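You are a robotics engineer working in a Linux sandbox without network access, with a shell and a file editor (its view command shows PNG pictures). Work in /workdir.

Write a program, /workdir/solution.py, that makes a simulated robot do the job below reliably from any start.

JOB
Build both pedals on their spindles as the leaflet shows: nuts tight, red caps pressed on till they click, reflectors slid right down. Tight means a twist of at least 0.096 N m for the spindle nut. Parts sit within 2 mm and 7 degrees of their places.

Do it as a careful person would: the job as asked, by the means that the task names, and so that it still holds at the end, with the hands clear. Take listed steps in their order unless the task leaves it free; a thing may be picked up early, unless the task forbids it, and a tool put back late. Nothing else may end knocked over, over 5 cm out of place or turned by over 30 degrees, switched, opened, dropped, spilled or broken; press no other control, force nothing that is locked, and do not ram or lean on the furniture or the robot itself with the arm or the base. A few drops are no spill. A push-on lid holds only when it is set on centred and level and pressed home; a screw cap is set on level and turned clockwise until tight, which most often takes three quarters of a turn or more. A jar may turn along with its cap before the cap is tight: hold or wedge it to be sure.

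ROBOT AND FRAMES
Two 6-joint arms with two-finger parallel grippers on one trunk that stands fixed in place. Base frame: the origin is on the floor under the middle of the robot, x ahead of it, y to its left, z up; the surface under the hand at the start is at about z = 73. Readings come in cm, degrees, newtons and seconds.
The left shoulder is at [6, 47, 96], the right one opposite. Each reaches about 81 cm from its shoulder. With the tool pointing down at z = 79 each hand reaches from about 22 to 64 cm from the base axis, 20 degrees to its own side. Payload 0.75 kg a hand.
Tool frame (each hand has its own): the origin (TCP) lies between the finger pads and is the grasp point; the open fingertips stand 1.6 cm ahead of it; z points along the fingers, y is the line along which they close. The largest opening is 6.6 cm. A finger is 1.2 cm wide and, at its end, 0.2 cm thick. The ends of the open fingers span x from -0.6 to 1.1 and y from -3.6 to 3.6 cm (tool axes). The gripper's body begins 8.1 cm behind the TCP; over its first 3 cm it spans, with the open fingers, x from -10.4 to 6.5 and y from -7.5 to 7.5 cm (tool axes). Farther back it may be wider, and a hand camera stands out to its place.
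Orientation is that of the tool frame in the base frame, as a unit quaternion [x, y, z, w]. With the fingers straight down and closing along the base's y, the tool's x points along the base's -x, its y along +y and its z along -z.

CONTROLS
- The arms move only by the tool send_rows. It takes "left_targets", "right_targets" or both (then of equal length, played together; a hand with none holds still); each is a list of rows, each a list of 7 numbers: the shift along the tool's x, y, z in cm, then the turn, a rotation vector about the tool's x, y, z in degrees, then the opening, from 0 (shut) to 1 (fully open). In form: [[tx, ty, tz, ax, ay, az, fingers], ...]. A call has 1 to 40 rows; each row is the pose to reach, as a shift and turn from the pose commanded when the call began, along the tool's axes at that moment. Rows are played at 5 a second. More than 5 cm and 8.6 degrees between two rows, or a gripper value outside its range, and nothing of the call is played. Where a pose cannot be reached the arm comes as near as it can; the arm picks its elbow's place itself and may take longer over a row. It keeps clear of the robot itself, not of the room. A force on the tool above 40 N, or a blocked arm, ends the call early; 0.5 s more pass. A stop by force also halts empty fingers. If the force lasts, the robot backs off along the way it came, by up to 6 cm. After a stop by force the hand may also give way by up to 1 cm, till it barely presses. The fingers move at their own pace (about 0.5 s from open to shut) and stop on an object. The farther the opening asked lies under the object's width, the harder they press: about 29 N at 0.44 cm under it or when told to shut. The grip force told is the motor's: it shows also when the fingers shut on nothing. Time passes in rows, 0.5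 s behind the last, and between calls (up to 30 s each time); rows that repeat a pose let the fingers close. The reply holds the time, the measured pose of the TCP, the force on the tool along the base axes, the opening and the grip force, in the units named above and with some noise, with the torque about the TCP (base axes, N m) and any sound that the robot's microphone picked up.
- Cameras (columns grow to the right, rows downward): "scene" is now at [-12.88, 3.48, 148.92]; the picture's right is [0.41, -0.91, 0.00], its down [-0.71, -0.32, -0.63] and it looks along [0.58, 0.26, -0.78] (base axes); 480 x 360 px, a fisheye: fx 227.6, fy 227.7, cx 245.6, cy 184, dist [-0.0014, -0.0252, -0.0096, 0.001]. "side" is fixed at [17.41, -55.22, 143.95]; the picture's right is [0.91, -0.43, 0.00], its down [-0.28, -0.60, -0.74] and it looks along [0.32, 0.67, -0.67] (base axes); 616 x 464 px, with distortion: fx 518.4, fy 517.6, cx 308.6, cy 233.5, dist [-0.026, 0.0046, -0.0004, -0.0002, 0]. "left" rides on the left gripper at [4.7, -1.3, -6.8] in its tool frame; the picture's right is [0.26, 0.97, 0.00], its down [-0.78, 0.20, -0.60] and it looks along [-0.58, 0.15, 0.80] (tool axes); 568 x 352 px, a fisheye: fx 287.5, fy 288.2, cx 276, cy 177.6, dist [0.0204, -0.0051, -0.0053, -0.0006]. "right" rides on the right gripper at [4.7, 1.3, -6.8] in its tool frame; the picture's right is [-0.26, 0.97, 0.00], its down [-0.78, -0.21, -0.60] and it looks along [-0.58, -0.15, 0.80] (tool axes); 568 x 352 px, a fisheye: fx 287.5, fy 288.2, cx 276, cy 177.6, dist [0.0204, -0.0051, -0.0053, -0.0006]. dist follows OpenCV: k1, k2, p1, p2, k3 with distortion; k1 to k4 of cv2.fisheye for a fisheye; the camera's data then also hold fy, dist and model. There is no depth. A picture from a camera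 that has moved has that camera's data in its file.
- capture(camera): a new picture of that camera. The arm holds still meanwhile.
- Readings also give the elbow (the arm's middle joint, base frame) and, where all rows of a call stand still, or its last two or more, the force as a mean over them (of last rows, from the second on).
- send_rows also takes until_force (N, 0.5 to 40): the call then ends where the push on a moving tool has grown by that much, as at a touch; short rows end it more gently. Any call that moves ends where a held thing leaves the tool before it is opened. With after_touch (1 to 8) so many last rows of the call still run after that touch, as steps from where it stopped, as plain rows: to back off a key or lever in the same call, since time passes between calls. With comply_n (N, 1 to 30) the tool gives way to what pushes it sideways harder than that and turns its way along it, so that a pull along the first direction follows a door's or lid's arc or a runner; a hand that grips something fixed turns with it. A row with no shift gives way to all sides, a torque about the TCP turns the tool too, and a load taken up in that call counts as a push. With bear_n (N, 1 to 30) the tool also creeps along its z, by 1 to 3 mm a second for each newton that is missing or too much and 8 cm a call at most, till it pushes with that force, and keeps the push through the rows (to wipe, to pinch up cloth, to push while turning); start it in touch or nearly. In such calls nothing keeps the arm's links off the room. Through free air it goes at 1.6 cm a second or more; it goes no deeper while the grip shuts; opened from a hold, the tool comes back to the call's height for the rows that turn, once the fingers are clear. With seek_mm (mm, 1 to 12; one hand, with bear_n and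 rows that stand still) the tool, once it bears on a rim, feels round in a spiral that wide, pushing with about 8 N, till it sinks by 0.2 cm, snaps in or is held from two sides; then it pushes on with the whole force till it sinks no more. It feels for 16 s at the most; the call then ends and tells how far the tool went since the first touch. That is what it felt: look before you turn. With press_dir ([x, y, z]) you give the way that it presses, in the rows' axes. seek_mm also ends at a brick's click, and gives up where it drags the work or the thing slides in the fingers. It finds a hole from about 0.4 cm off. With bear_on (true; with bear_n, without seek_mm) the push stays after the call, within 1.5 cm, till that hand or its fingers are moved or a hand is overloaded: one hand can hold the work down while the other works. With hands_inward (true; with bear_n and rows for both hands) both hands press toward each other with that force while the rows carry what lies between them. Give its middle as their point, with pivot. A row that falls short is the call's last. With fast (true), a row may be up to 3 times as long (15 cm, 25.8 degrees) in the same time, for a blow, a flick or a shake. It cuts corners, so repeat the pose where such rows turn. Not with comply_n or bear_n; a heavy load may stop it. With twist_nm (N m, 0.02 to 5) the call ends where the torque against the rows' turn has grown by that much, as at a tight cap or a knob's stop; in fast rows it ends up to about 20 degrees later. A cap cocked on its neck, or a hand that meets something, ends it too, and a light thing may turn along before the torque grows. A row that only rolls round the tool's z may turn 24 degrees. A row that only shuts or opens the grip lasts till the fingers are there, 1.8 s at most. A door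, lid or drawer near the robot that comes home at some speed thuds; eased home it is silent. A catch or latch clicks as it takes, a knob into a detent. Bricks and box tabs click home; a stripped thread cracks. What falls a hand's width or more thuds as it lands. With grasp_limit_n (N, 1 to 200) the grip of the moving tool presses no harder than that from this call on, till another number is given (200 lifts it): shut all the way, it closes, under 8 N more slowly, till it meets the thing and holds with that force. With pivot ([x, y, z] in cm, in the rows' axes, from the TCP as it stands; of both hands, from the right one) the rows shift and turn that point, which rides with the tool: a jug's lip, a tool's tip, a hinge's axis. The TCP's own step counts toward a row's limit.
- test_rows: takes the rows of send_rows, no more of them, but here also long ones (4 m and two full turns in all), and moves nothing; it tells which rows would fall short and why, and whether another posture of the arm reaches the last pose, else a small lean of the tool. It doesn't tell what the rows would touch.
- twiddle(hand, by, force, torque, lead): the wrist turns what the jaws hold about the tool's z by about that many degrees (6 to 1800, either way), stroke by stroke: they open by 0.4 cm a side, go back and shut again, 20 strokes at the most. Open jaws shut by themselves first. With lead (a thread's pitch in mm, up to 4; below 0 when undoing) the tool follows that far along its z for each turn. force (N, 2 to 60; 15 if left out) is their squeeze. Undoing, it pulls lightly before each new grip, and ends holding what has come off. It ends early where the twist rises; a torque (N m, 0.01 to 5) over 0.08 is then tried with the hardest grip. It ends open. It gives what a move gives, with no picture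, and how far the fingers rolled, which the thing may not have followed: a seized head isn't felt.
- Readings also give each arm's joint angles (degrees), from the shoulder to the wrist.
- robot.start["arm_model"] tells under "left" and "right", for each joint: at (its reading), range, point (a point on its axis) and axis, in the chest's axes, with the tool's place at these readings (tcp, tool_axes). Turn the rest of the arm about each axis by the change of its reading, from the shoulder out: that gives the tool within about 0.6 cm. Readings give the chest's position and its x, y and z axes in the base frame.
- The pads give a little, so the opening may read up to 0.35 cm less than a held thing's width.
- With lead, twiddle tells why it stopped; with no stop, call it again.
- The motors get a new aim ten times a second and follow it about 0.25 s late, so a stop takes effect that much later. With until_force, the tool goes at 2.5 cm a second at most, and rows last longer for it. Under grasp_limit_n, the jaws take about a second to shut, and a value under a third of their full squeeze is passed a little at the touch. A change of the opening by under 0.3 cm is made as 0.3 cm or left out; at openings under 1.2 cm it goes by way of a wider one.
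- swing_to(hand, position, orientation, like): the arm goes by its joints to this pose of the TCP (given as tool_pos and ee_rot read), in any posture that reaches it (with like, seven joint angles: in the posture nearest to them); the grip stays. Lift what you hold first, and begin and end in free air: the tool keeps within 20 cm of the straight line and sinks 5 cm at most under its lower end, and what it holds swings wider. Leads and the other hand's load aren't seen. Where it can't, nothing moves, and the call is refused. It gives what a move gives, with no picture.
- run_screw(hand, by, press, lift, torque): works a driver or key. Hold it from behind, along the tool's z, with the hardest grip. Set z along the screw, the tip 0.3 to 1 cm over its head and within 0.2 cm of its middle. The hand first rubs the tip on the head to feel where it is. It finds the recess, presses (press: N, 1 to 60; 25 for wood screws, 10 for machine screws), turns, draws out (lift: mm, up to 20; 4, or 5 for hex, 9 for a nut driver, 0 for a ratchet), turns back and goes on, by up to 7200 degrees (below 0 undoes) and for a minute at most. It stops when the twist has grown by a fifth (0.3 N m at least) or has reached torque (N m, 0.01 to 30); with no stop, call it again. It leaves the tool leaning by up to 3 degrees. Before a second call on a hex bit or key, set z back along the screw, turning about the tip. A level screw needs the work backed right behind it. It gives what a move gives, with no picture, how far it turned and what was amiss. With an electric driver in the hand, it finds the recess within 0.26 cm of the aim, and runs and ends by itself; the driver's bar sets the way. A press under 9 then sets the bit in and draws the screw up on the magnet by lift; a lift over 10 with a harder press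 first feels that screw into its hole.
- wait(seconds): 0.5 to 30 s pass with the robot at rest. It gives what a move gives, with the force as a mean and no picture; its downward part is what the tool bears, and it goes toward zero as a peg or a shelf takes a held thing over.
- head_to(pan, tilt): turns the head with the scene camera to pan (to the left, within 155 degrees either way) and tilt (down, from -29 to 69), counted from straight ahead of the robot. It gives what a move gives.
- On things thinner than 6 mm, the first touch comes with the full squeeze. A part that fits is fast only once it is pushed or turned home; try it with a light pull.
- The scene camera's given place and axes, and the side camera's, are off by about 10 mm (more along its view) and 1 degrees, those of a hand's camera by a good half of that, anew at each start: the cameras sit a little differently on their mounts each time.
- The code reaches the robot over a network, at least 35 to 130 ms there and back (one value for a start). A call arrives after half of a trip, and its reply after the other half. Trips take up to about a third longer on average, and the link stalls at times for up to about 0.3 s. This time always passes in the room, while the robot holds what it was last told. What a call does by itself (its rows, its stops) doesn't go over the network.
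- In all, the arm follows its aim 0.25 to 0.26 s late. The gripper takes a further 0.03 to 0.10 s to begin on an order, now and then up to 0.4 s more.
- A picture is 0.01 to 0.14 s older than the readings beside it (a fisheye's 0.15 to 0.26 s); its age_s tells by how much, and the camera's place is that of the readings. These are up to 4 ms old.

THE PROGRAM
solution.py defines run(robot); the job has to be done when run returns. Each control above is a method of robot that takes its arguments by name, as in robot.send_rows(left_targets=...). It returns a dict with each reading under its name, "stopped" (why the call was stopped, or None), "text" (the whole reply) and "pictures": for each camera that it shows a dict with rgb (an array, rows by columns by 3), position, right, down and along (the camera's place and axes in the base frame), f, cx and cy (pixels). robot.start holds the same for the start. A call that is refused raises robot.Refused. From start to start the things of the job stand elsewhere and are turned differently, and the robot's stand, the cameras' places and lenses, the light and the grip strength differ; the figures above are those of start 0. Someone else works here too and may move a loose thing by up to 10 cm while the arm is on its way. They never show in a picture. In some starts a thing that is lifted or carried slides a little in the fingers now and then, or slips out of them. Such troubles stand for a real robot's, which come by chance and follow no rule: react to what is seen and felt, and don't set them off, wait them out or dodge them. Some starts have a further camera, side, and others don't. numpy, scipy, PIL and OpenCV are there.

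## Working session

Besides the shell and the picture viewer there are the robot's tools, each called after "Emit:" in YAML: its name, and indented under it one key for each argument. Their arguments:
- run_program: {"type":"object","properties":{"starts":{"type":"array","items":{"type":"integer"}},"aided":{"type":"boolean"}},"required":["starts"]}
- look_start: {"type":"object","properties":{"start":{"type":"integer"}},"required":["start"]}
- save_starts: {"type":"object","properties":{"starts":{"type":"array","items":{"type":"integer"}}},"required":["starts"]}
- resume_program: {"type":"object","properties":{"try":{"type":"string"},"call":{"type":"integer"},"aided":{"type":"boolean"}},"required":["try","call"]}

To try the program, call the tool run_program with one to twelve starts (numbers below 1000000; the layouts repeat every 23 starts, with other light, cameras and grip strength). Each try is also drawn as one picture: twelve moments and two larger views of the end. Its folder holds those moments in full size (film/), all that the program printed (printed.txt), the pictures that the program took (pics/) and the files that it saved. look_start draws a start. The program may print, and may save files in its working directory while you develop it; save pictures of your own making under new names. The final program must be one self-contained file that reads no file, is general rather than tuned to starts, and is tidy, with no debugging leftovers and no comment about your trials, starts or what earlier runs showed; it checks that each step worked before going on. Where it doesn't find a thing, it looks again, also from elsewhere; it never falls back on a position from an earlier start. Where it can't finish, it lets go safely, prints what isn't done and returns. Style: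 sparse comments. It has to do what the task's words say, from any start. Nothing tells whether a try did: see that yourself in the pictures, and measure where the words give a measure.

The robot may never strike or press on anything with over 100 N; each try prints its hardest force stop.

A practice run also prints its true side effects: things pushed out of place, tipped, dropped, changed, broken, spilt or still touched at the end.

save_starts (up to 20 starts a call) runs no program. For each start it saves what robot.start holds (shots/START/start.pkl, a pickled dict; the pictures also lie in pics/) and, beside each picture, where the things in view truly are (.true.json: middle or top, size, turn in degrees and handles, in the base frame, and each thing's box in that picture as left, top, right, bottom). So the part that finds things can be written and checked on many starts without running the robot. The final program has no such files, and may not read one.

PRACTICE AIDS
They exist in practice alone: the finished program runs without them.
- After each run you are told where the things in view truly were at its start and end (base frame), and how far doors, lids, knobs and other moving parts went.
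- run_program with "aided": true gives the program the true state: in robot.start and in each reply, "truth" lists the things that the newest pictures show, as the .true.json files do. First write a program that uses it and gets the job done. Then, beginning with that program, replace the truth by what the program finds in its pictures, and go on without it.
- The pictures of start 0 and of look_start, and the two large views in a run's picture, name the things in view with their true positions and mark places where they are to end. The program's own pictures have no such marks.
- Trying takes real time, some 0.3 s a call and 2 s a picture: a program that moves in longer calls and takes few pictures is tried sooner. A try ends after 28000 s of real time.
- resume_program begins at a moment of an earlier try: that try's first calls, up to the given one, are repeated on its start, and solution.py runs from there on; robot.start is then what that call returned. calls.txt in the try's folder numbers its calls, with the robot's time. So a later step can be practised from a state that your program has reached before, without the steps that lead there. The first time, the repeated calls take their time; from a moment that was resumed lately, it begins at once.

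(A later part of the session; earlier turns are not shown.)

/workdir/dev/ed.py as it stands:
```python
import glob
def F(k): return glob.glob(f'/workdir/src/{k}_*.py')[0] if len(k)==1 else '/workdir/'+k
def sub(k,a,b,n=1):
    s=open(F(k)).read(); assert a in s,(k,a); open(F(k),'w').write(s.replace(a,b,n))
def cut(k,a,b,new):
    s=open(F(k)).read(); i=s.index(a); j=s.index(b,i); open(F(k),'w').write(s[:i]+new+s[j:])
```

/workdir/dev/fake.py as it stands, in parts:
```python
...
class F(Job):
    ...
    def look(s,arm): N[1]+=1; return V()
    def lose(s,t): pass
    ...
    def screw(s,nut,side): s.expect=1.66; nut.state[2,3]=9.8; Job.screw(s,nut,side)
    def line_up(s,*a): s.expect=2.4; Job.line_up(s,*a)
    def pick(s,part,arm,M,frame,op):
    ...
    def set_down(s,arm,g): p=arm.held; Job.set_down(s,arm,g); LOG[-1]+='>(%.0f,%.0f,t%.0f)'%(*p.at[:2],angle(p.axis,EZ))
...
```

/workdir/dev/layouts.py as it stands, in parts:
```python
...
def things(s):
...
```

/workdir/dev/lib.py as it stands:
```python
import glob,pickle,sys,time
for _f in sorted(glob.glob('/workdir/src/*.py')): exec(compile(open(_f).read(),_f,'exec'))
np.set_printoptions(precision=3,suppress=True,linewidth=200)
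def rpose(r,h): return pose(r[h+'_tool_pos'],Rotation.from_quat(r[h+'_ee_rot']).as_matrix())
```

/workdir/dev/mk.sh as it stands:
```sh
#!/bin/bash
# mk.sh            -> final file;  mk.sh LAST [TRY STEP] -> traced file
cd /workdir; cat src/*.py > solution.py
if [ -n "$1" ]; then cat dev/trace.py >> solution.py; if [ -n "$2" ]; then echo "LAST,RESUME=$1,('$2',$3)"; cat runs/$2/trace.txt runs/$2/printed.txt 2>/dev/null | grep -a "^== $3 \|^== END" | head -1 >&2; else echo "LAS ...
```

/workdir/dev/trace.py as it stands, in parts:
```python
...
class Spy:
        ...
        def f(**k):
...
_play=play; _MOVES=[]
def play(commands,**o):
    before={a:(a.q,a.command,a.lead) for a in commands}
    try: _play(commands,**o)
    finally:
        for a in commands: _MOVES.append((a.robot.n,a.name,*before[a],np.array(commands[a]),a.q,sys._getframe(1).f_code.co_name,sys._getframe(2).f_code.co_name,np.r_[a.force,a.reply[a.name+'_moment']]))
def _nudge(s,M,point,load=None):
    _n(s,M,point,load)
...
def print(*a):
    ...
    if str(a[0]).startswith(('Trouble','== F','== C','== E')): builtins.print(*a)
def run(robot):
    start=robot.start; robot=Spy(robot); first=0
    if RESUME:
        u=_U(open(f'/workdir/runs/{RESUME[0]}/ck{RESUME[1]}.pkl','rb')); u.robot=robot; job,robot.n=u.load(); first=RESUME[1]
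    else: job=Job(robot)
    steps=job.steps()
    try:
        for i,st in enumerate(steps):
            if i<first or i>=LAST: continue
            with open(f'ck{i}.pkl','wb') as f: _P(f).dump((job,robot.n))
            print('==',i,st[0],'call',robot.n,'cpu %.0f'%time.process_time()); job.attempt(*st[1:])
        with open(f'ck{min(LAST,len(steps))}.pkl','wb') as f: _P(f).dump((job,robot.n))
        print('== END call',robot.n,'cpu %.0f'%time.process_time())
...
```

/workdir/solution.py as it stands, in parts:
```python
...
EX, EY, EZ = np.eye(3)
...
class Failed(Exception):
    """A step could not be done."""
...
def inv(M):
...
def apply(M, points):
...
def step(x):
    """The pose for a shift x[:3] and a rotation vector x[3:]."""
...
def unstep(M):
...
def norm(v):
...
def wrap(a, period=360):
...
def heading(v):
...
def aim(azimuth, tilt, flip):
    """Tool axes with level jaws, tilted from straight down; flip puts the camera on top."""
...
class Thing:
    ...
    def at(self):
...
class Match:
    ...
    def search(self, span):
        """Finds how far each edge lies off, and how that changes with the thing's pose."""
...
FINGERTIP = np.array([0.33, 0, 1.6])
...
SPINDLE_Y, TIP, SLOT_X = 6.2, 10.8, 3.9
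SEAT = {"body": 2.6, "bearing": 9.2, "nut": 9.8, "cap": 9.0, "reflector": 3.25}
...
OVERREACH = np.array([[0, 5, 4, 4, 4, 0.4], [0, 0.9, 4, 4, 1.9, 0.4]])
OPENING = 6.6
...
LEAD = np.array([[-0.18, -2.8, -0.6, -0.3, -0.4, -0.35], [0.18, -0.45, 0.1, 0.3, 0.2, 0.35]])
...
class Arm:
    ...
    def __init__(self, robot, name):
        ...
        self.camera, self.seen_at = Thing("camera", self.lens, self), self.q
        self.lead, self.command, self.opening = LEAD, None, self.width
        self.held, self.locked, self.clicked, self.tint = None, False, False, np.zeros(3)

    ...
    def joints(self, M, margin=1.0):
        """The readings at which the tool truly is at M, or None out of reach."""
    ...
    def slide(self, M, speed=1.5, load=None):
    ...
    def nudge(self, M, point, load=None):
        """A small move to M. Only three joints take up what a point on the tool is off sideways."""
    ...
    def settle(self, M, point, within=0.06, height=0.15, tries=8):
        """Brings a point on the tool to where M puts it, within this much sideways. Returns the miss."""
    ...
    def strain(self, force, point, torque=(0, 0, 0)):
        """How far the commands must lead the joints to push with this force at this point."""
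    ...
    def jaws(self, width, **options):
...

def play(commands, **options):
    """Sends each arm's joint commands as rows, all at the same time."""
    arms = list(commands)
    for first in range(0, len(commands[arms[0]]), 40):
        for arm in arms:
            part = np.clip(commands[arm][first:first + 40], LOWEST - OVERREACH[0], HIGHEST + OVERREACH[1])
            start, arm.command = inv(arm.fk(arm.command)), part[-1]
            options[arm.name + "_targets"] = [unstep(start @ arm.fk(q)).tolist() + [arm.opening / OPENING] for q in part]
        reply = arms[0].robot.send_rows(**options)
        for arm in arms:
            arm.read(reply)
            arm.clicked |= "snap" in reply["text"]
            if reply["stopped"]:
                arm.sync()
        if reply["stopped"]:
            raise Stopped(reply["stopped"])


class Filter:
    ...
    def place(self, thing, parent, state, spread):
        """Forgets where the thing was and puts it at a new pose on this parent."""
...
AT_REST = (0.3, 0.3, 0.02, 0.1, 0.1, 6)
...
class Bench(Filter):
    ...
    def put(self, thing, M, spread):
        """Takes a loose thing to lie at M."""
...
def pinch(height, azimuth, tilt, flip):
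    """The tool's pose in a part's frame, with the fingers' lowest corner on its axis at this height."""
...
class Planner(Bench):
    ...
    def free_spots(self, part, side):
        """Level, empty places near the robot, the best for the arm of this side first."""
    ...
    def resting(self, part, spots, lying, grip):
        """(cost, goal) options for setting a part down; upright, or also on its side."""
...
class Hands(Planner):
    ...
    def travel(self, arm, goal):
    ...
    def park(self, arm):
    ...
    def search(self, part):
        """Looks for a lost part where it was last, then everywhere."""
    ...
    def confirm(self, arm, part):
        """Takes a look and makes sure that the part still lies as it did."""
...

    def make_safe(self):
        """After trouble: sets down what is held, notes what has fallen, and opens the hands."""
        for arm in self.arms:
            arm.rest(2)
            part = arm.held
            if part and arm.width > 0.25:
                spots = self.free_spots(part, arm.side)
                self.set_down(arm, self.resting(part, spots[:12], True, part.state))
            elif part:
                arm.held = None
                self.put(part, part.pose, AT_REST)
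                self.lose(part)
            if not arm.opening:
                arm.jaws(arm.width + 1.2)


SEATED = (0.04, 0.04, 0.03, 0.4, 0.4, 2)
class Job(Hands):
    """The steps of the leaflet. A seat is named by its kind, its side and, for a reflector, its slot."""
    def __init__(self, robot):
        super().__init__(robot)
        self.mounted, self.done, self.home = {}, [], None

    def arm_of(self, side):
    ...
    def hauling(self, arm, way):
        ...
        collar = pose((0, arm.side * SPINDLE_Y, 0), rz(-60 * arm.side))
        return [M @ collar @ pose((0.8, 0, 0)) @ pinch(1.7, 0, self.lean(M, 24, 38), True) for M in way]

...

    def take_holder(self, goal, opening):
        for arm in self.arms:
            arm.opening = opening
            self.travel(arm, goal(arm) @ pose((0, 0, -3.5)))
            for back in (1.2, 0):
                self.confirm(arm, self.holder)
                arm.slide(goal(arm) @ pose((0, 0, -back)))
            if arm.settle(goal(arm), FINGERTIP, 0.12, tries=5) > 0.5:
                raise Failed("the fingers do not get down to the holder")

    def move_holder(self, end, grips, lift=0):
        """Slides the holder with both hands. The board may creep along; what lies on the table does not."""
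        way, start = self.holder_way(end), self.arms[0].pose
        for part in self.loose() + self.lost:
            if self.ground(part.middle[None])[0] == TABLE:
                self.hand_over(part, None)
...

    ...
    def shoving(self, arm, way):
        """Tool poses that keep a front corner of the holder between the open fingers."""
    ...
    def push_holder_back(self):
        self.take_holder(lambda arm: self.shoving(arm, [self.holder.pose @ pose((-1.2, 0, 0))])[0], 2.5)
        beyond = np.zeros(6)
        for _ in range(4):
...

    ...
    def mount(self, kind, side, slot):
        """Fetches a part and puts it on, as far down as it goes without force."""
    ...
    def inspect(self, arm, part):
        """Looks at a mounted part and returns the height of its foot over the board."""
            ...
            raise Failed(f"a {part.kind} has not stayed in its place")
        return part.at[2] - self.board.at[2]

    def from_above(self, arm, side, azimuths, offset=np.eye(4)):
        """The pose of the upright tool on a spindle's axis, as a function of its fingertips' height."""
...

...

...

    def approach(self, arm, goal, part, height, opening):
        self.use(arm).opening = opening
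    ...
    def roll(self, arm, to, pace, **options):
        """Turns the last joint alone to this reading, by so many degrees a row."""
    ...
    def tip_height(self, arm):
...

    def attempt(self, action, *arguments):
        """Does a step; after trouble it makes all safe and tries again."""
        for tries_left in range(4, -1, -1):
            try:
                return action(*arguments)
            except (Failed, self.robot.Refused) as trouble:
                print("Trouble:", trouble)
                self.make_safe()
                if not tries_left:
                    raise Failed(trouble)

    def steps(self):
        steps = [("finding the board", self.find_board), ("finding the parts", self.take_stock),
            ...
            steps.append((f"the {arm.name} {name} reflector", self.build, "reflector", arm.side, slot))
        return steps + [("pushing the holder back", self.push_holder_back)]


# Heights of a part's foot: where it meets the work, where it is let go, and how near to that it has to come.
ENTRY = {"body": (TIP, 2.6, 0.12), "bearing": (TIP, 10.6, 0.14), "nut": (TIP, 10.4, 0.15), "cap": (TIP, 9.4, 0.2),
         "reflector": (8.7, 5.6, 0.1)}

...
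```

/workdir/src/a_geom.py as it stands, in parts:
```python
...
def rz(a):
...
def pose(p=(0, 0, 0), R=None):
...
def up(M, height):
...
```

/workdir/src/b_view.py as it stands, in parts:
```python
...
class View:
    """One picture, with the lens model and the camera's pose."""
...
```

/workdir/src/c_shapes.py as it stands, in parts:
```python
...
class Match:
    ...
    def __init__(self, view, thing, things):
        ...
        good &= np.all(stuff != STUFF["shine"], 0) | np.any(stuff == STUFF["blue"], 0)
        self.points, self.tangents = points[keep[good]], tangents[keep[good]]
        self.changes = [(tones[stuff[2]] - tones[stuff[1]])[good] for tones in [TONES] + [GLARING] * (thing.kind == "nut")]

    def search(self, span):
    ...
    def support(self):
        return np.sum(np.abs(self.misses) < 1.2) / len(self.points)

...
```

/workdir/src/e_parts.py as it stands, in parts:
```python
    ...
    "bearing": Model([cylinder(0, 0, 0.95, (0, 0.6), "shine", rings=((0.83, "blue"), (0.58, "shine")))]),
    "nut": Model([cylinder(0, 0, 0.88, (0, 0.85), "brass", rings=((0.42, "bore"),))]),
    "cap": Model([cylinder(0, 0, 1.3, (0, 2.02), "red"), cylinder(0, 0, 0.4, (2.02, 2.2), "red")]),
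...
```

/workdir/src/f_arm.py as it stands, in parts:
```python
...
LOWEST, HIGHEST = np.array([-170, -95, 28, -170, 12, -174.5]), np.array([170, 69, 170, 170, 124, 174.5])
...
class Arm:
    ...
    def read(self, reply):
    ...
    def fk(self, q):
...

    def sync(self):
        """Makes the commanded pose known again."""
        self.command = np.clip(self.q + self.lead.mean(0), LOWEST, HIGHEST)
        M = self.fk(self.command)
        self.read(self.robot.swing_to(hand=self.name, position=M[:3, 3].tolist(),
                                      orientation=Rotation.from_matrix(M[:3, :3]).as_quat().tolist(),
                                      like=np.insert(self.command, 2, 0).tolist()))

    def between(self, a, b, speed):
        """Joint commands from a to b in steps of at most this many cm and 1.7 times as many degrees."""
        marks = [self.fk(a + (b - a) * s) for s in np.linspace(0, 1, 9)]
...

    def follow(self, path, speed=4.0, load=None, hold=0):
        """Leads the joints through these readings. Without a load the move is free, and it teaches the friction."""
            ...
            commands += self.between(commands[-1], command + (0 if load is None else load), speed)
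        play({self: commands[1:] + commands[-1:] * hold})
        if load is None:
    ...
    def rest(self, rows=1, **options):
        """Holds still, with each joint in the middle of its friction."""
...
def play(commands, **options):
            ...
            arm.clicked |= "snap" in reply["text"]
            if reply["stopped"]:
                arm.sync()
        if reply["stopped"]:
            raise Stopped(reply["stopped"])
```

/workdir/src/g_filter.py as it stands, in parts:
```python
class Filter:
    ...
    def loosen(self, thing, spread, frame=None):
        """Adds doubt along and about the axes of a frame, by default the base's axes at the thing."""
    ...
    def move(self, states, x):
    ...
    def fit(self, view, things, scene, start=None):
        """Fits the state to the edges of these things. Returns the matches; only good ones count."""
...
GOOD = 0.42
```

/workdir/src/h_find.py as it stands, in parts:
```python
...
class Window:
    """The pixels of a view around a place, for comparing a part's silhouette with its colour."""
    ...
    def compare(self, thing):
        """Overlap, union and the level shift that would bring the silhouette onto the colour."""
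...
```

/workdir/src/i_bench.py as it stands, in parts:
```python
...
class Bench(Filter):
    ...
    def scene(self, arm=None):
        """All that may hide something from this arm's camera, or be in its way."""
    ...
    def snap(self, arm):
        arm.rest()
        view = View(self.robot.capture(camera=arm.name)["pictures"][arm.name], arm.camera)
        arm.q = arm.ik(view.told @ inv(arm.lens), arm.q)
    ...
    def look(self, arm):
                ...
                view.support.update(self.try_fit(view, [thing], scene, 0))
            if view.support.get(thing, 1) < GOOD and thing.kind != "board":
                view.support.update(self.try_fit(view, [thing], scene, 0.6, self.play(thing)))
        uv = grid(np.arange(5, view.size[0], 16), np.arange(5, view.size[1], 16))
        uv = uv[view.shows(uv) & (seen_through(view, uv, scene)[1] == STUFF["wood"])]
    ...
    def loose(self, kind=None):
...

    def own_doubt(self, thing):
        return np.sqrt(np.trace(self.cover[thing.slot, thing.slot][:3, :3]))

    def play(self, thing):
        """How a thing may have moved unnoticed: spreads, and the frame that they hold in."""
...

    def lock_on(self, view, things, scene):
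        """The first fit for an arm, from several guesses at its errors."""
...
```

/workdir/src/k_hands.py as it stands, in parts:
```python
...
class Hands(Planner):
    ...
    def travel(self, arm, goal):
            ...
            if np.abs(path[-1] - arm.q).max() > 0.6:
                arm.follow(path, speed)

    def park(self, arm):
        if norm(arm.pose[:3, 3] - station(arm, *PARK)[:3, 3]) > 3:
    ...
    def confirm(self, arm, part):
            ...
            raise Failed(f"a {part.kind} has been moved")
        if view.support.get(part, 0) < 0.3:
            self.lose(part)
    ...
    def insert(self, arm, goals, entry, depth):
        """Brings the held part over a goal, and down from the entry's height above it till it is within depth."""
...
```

View /tmp/a.png

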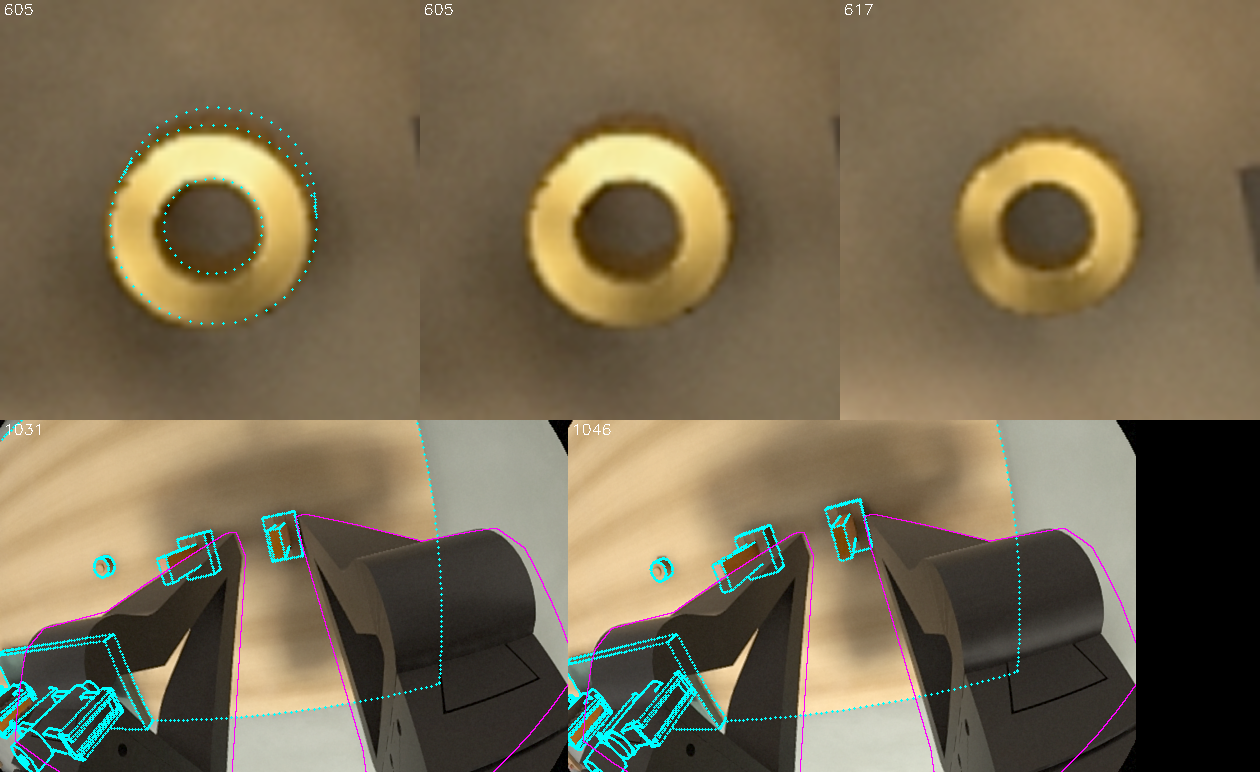

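```bash
cd /workdir/dev; cat ../src/a_geom.py | sed -n '1,40p'; python - <<'E'
from ed import *
# command drift
cut('f','    def sync(self):','    def between','''    def sync(self):
        """Makes the commanded pose known again; rows are relative, so their errors add up."""
        command = np.clip(self.q + self.lead.mean(0), LOWEST, HIGHEST)
        M = self.fk(command)
        self.read(self.robot.swing_to(hand=self.name, position=M[:3, 3].tolist(),
                                      orientation=Rotation.from_matrix(M[:3, :3]).as_quat().tolist(),
                                      like=np.insert(command, 2, 0).tolist()))
        self.command = command

''')
sub('f','''            if reply["stopped"]:
                arm.sync()
        if reply["stopped"]:
''','''        if reply["stopped"]:
            for arm in arms:
                arm.command = arm.q
            for arm in arms:
                arm.sync()
''')
sub('f','load=None, hold=0):','load=None):')
sub('f','commands[1:] + commands[-1:] * hold}','commands[1:]}')
sub('k','''                arm.follow(path, speed)
''','''                arm.follow(path, speed)
        arm.sync()
''')
sub('i','''        arm.rest()
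        view = View(''','''        if np.abs(arm.command - arm.q - arm.lead.mean(0)).max() > 0.2:
            arm.rest()
        view = View(''')
# support
sub('c','''        self.points, self.tangents = points[keep[good]], tangents[keep[good]]
''','''        self.points, self.tangents = points[keep[good]], tangents[keep[good]]
        self.slack = 1 + 0.022 * view.f[0] / far[good]
''')
sub('c','np.abs(self.misses) < 1.2)','np.abs(self.misses) < self.slack[self.found])')
sub('e','rings=((0.42, "bore"),)','rings=((0.44, "bore"),)')
sub('i','''            if view.support.get(thing, 1) < GOOD and thing.kind != "board":
                view.support.update(self.try_fit(view, [thing], scene, 0.6, self.play(thing)))
''','''            if view.support.get(thing, 1) < (0.85 if thing is arm.held else GOOD) and thing.kind != "board":
                self.refit(view, thing, scene)
''')
cut('i','    def play(self, thing):','    def lock_on','''    def refit(self, view, thing, scene):
        """Tries the ways in which a thing may have moved unnoticed, and keeps one that agrees clearly better."""
        if thing.parent in self.arms:
            spread, frame = np.array([0.25, 0.02, 0.25, 0.5, 6, 0.5]), thing.parent.pose
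        elif thing.parent in (None, self.board):
            spread, frame = np.array([0.5, 0.5, 0.01, 0.1, 0.1, 4]), None
        else:
            spread, frame = np.array([0.05, 0.05, 0.4, 1, 1, 8]), None
        state, before, ways = thing.state, view.support[thing], [(1, 0)]
        if before < GOOD and thing.kind == "body" and thing not in self.loose():
            ways += [(1, turn) for turn in sorted(range(-84, 85, 12), key=abs)[1:]]
        if before < GOOD and thing.parent in self.arms:
            ways.append((2.5, 0))
        for scale, turn in ways:
            thing.state = state @ pose(R=rz(turn))
            support = self.try_fit(view, [thing], scene, max(0.6, before + 0.12), (scale * spread, frame, turn != 0))
            if support:
                return view.support.update(support)
        thing.state = state

    def try_fit(self, view, things, scene, least, play=None, start=None):
        """A fit that is taken back unless it reaches this support."""
        states, cover = [node.state for node in self.nodes], self.cover.copy()
        if play:
            self.loosen(things[0], *play[:2])
            self.loosen(things[0], (0, 0, 0, 0, 0, 6 * play[2]), things[0].pose)
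        matches = self.fit(view, things, scene, start)
        agreeing = sum(m.support() * len(m.points) for m in matches)
        if least and agreeing < max(least * sum(len(m.points) for m in matches), 12):
            self.move(states, np.zeros(len(cover)))
            self.cover, view.pose = cover, view.camera.pose
            return {}
        return {m.thing: m.support() for m in matches}

''')
sub('i','''    def own_doubt(self''','''    def agrees(self, view, thing):
        """Whether the view's edges or colours bear out where the thing is taken to be, as far as it shows that."""
        others = [other for other in self.scene(view.camera.parent) if other is not thing]
        both, either = Window(view, thing.kind, thing.middle, others).compare(thing)[:2]
        return view.support.get(thing, 0) > 0.3 or both > 0.45 * either - 10

    def own_doubt(self''')
sub('k','if view.support.get(part, 0) < 0.3:','if not self.agrees(view, part):')
E
grep -n "def aim" -A8 ../src/a_geom.py
```

```text
"""Builds a pair of pedals on their spindles: bodies, bearings, nuts, caps, reflectors.

The spindles stand too far out for a hand that points straight down, so both arms draw the
holder nearer first and push it back at the end. The arms' readings are too coarse for the fits:
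each picture is matched against models of the parts, and one filter keeps the parts' poses
together with the errors of the arms and cameras.

Lengths are in cm, angles in degrees, poses 4x4 matrices in the base frame.
"""
import functools
import itertools

import cv2
import numpy as np
from scipy import linalg, ndimage
from scipy.spatial.transform import Rotation

DEG = np.pi / 180
EX, EY, EZ = np.eye(3)
TABLE = 73.0


class Failed(Exception):
    """A step could not be done."""


class Stopped(Failed):
    """The robot ended a move early."""


def rx(a):
    c, s = np.cos(a * DEG), np.sin(a * DEG)
    return np.array([[1, 0, 0], [0, c, -s], [0, s, c]])


def ry(a):
    c, s = np.cos(a * DEG), np.sin(a * DEG)
    return np.array([[c, 0, s], [0, 1, 0], [-s, 0, c]])


123:def aim(azimuth, tilt, flip):
124-    """Tool axes with level jaws, tilted from straight down; flip puts the camera on top."""
125-    return rz(azimuth) @ ry(180 - tilt) @ rz(180 if flip else 0)
126-
127-
```

```bash
cd /workdir/dev; python - <<'E'
from ed import *
sub('i','''            support = self.try_fit(view, [thing], scene, max(0.6, before + 0.12), (scale * spread, frame, turn != 0))
''','''            doubts = [(scale * spread, frame), ((0, 0, 0, 0, 0, 6 * (thing.kind == "body")), thing.pose)]
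            support = self.try_fit(view, [thing], scene, max(0.6, before + 0.12), doubts)
''')
sub('i','least, play=None, start=None):','least, doubts=(), start=None):')
sub('i','''        if play:
            self.loosen(things[0], *play[:2])
            self.loosen(things[0], (0, 0, 0, 0, 0, 6 * play[2]), things[0].pose)
''','''        for doubt in doubts:
            self.loosen(things[0], *doubt)
''')
# refusals become Failed
sub('f','''        self.read(self.robot.swing_to(hand=self.name, position=M[:3, 3].tolist(),
                                      orientation=Rotation.from_matrix(M[:3, :3]).as_quat().tolist(),
                                      like=np.insert(command, 2, 0).tolist()))
        self.command = command
''','''        with contextlib.suppress(self.robot.Refused):
            self.read(self.robot.swing_to(hand=self.name, position=M[:3, 3].tolist(), like=np.insert(command, 2, 0).tolist(),
                                          orientation=Rotation.from_matrix(M[:3, :3]).as_quat().tolist()))
            self.command = command
''')
sub('a','import functools','import contextlib\nimport functools')
sub('f','self.lead, self.command, self.opening = LEAD, None, self.width','self.lead, self.command, self.opening = LEAD, self.q, self.width')
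cut('f','def play(commands','        if reply["stopped"]:','''def play(commands, **options):
    """Sends each arm's joint commands as rows, all at the same time."""
    arms = list(commands)
    robot = arms[0].robot
    for first in range(0, len(commands[arms[0]]), 40):
        parts = [np.clip(commands[arm][first:first + 40], LOWEST - OVERREACH[0], HIGHEST + OVERREACH[1]) for arm in arms]
        for arm, part in zip(arms, parts):
            start = inv(arm.fk(arm.command))
            options[arm.name + "_targets"] = [unstep(start @ arm.fk(q)).tolist() + [arm.opening / OPENING] for q in part]
        try:
            reply = robot.send_rows(**options)
        except robot.Refused as refusal:
            raise Failed(refusal)
        for arm, part in zip(arms, parts):
            arm.read(reply)
            arm.command = arm.q if reply["stopped"] else part[-1]
            arm.clicked |= "snap" in reply["text"]
''')
sub('f','''            for arm in arms:
                arm.command = arm.q
''','')
cut('k','    def make_safe(self):','\n\n\n' if False else '            if not arm.opening:','''    def make_safe(self):
        """After trouble: sets down what is held, notes what has fallen, and opens the hands."""
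        for arm in self.arms:
            for first in (0, 6, 18):
                with contextlib.suppress(Failed):
                    arm.rest(4)
                    if arm.held and arm.width > 0.25:
                        spots = self.free_spots(arm.held, arm.side)[first:first + 12]
                        self.set_down(arm, self.resting(arm.held, spots, True, arm.held.state))
                    break
            if arm.held:
                part, arm.held = arm.held, None
                self.put(part, part.pose, AT_REST)
                self.lose(part)
''')
sub('k','''            if not arm.opening:
                arm.jaws(arm.width + 1.2)
''','''            if not arm.opening:
                with contextlib.suppress(Failed):
                    arm.jaws(arm.width + 1.2)
''')
sub('l','@ pinch(1.7, 0,','@ pinch(1.8, 0,')
cut('l','    def take_holder','    def move_holder','''    def take_holder(self, goal, opening):
        while self.holder in self.lost:
            self.search(self.holder)
        for arm in self.arms:
            arm.opening = opening
            self.travel(arm, goal(arm) @ pose((0, 0, -3.5)))
            self.confirm(arm, self.holder)
            arm.slide(goal(arm) @ pose((0, 0, -1.4)))
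            self.look(arm)
            arm.slide(goal(arm), 0.5)
            if arm.settle(goal(arm), FINGERTIP, 0.15, tries=5) > 0.5:
                raise Failed("the fingers do not get down to the holder")
            arm.rest()

''')
sub('l','''        self.take_holder(lambda arm: self.shoving(arm, [self.holder.pose @ pose((-1.2, 0, 0))])[0], 2.5)
''','''        if not self.home or norm(self.holder.at - self.home.at) < 2:
            return
        self.take_holder(lambda arm: self.shoving(arm, [self.holder.pose @ pose((-1.2, arm.side, 0))])[0], 2.5)
        for arm in self.arms:
            arm.slide(self.shoving(arm, [self.holder.pose])[0], 0.4)
''')
cut('l','    def from_above','    def approach','''    def from_above(self, arm, part, azimuths, offset=np.eye(4)):
        """The pose of the upright tool over a mounted part, as a function of its fingertips' height."""
        x, y, _ = apply(inv(self.holder.pose), part.at) if part.kind == "reflector" else (0, SPINDLE_Y * arm.side, 0)

        def goal(azimuth, tilt, height):
            return self.holder.pose @ pose((x, y, height), aim(azimuth, tilt, False)) @ pose(-1.6 * EZ) @ offset

        def awkward(turn):
            q = arm.joints(goal(*turn, TIP + 2), 0)
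            return np.inf if q is None else abs(q[5]) + 50 * turn[1]

        tilts = (0, 10, 20) if part.kind == "reflector" else (0,)
        return functools.partial(goal, *min(itertools.product(azimuths, tilts), key=awkward))

''')
cut('l','    def line_up','    def attempt','''    def askew(self, body):
        return wrap(90 - heading(body.state[:, 0]), 180)

    def line_up(self, arm, body):
        """Turns a body on its spindle till it lies along the holder."""
        for _ in range(5):
            turn = self.askew(body)
            if abs(turn) < 2:
                return
            goal = self.from_above(arm, body, (90 - turn / 2, 270 - turn / 2), pose(R=rz(turn / 2)))
            self.approach(arm, goal, body, SEAT["body"] + 5.5, 4)
            arm.jaws(0, grasp_limit_n=15)
            start = arm.q[5]
            self.roll(arm, np.clip(arm.command[5] + arm.side * turn, -170, 170), 6)
            body.state = body.state @ pose(R=rz(arm.side * (arm.q[5] - start)))
            self.loosen(body, (0.02, 0.02, 0.1, 0.3, 0.3, 2 + 0.05 * abs(turn)))
            arm.jaws(4)
            arm.slide(up(arm.pose, 4))
            self.inspect(arm, body)
        raise Failed("a body does not line up")

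    def press(self, arm, part, opening, strongest):
        """Pushes a part down with both fingertips, ever harder, till it is home."""
        length, seat = part.model.high[2], SEAT[part.kind]
        goal = self.from_above(arm, part, range(0, 360, 15), pose(-FINGERTIP * EX))
        self.approach(arm, goal, part, self.foot(part) + length + 0.3, opening)
        force, height, arm.clicked = 0, self.tip_height(arm), False
        try:
            while force <= strongest and not arm.clicked and height > seat + length - 0.4:
                arm.nudge(goal(height - 0.15), FINGERTIP, arm.strain(-force * EZ, apply(arm.pose, FINGERTIP)))
                before, height = height, self.tip_height(arm)
                if height > before - 0.04:
                    force += 4 if height > seat + length + 0.1 else 10
        except Stopped:
            height = min(height, self.tip_height(arm))
        arm.slide(goal(max(height, TIP) + 2))
        sunk = up(part.state, max(height - length, seat) - self.foot(part))
        self.place(part, part.parent, pose(sunk[:3, 3], rz(heading(sunk[:, 0]))), SEATED)
        self.loosen(part, (0, 0, 0.1, 0, 0, 0))
        if max(height - length, self.inspect(arm, part)) > seat + 0.2 and not arm.clicked:
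            raise Failed(f"a {part.kind} does not go home")

    def grip_nut(self, arm, nut):
        """Closes the jaws on a nut's upper half, with the wrist rolled as it is."""
        azimuth = heading(-(inv(self.holder.pose) @ arm.pose)[:, 0])
        arm.settle(self.from_above(arm, nut, [azimuth])(self.foot(nut) + 0.4), 1.6 * EZ, 0.1, tries=5)
        arm.jaws(0, grasp_limit_n=200)
        if abs(arm.width - 1.66) > 0.2:
            raise Failed("the grip on a nut is not right")

    def screw(self, arm, nut, body):
        """Runs a nut down, stroke by stroke, and tightens it."""
        clockwise = -arm.side
        self.line_up(arm, body)
        self.approach(arm, self.from_above(arm, nut, range(0, 360, 15)), nut, self.foot(nut) + 0.4, 2.9)
        for stroke in range(12):
            self.roll(arm, -168 * clockwise, 22)
            if stroke % 3 == 2:
                arm.sync()
                self.inspect(arm, nut)
            self.grip_nut(arm, nut)
            start, tight = arm.q[5], self.stroke(arm, clockwise)
            nut.state = up(nut.state, -min(abs(arm.q[5] - start) / 3600, self.foot(nut) - SEAT["nut"]))
            self.loosen(nut, (0, 0, 0.05, 0, 0, 0))
            arm.jaws(2.9)
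            if tight:
                break
        self.roll(arm, 0, 22)
        self.loosen(nut, (0, 0, 0.15, 0, 0, 0))
        self.loosen(body, (0, 0, 0, 0, 0, 3))
        if self.inspect(arm, nut) > SEAT["nut"] + 0.25 or not tight:
            raise Failed("a nut does not come tight")
        if abs(self.askew(body)) > 4:
            self.grip_nut(arm, nut)
            self.roll(arm, -120 * clockwise, 5)
            raise Failed("a body has turned with its nut, which is now eased again")
        arm.slide(up(arm.pose, 2.5))

    def stroke(self, arm, clockwise):
        """Turns the held nut on. True once it resists with well over the twist that it needs."""
        while clockwise * arm.q[5] < 160:
            try:
                self.roll(arm, 168 * clockwise, 10, twist_nm=0.09)
            except Stopped:
                twists = [0]
                while len(twists) < 15:
                    if clockwise * arm.q[5] > 168 or arm.width < 1.3:
                        return False
                    self.roll(arm, arm.q[5] + 4 * clockwise, 1.5)
                    twists.append(arm.reply[arm.name + "_moment"][2])
                    if twists[-1] > 0.2 or min(twists[-6:]) > 0.165:
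                        return True
        return False

    def build(self, kind, side, slot=0):
        if (kind, side, slot) not in self.mounted:
            self.mount(kind, side, slot)
        arm, part = self.arm_of(side), self.mounted[kind, side, slot]
        if kind == "body":
            self.line_up(arm, part)
        elif kind == "bearing":
            self.press(arm, part, 1.2, 30)
        elif kind == "nut":
            self.screw(arm, part, self.mounted["body", side, 0])
        elif kind == "cap":
            self.press(arm, part, 0.8, 30)
        elif self.foot(part) > SEAT[kind] + 0.15:
            self.press(arm, part, 0.3, 12)
        if self.foot(part) > SEAT[kind] + 0.35:
            raise Failed(f"a {kind} stands too high")

''')
sub('l','''        return part.at[2] - self.board.at[2]

    def from_above''','''        return self.foot(part)

    def foot(self, part):
        return part.at[2] - self.board.at[2]

    def from_above''')
cut('l','    def attempt','    def steps','''    def attempt(self, action, *arguments):
        """Does a step; after trouble it makes all safe and tries again. Returns whether it is done."""
        for _ in range(7):
            try:
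                action(*arguments)
                return True
            except Failed as trouble:
                print("Trouble:", trouble)
                self.make_safe()
        return False

''')
sub('l','''        return steps + [("pushing the holder back", self.push_holder_back)]
''','''        return steps

    def withdraw(self):
        for arm in self.arms:
            self.park(arm)
''')
s=open(F('l')).read(); i=s.index('def run(robot):')
open(F('l'),'w').write(s[:i]+'''def run(robot):
    job = Job(robot)
    steps = job.steps()
    while steps and job.attempt(*steps[0][1:]):
        steps.pop(0)
    undone = [step[0] for step in steps]
    if not job.attempt(job.push_holder_back):
        undone.append("pushing the holder back")
    if job.board:
        job.attempt(job.withdraw)
    print("Not done: " + ", ".join(undone) if undone else "Both pedals are built.")
''')
sub('l','self.mounted, self.done, self.home = {}, [], None','self.mounted, self.home = {}, None')
# trace
sub('dev/trace.py',"    steps=job.steps()\n","    steps=job.steps()+[('pushing back',job.push_holder_back),('withdraw',job.withdraw)]\n")
sub('dev/trace.py',"; job.attempt(*st[1:])\n","\n            if not job.attempt(*st[1:]): raise Failed('')\n")
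E
grep -n "attempt\|steps" fake.py | head; ./mk.sh 99; cd ..; python -c "import ast;ast.parse(open('solution.py').read())"; python -m pyflakes solution.py | head
```

```text
48:        for st in b.steps()[2:]: st[1](*st[2:])
python3.13: No module named pyflakes
```

```bash
cd /workdir; ls; wc -l src/*; cat dev/mk.sh
```

```text
dev
old
pics
runs
shots
solution.py
src
start0
  128 src/a_geom.py
   99 src/b_view.py
  197 src/c_shapes.py
   62 src/d_fingers.py
   56 src/e_parts.py
  196 src/f_arm.py
  108 src/g_filter.py
  120 src/h_find.py
  236 src/i_bench.py
  218 src/j_plan.py
  222 src/k_hands.py
  387 src/l_job.py
 2029 total
#!/bin/bash
# mk.sh            -> final file;  mk.sh LAST [TRY STEP] -> traced file
cd /workdir; cat src/*.py > solution.py
if [ -n "$1" ]; then cat dev/trace.py >> solution.py; if [ -n "$2" ]; then echo "LAST,RESUME=$1,('$2',$3)"; cat runs/$2/trace.txt runs/$2/printed.txt 2>/dev/null | grep -a "^== $3 \|^== END" | head -1 >&2; else echo "LAST,RESUME=$1,None"; fi >> solution.py; fi
```

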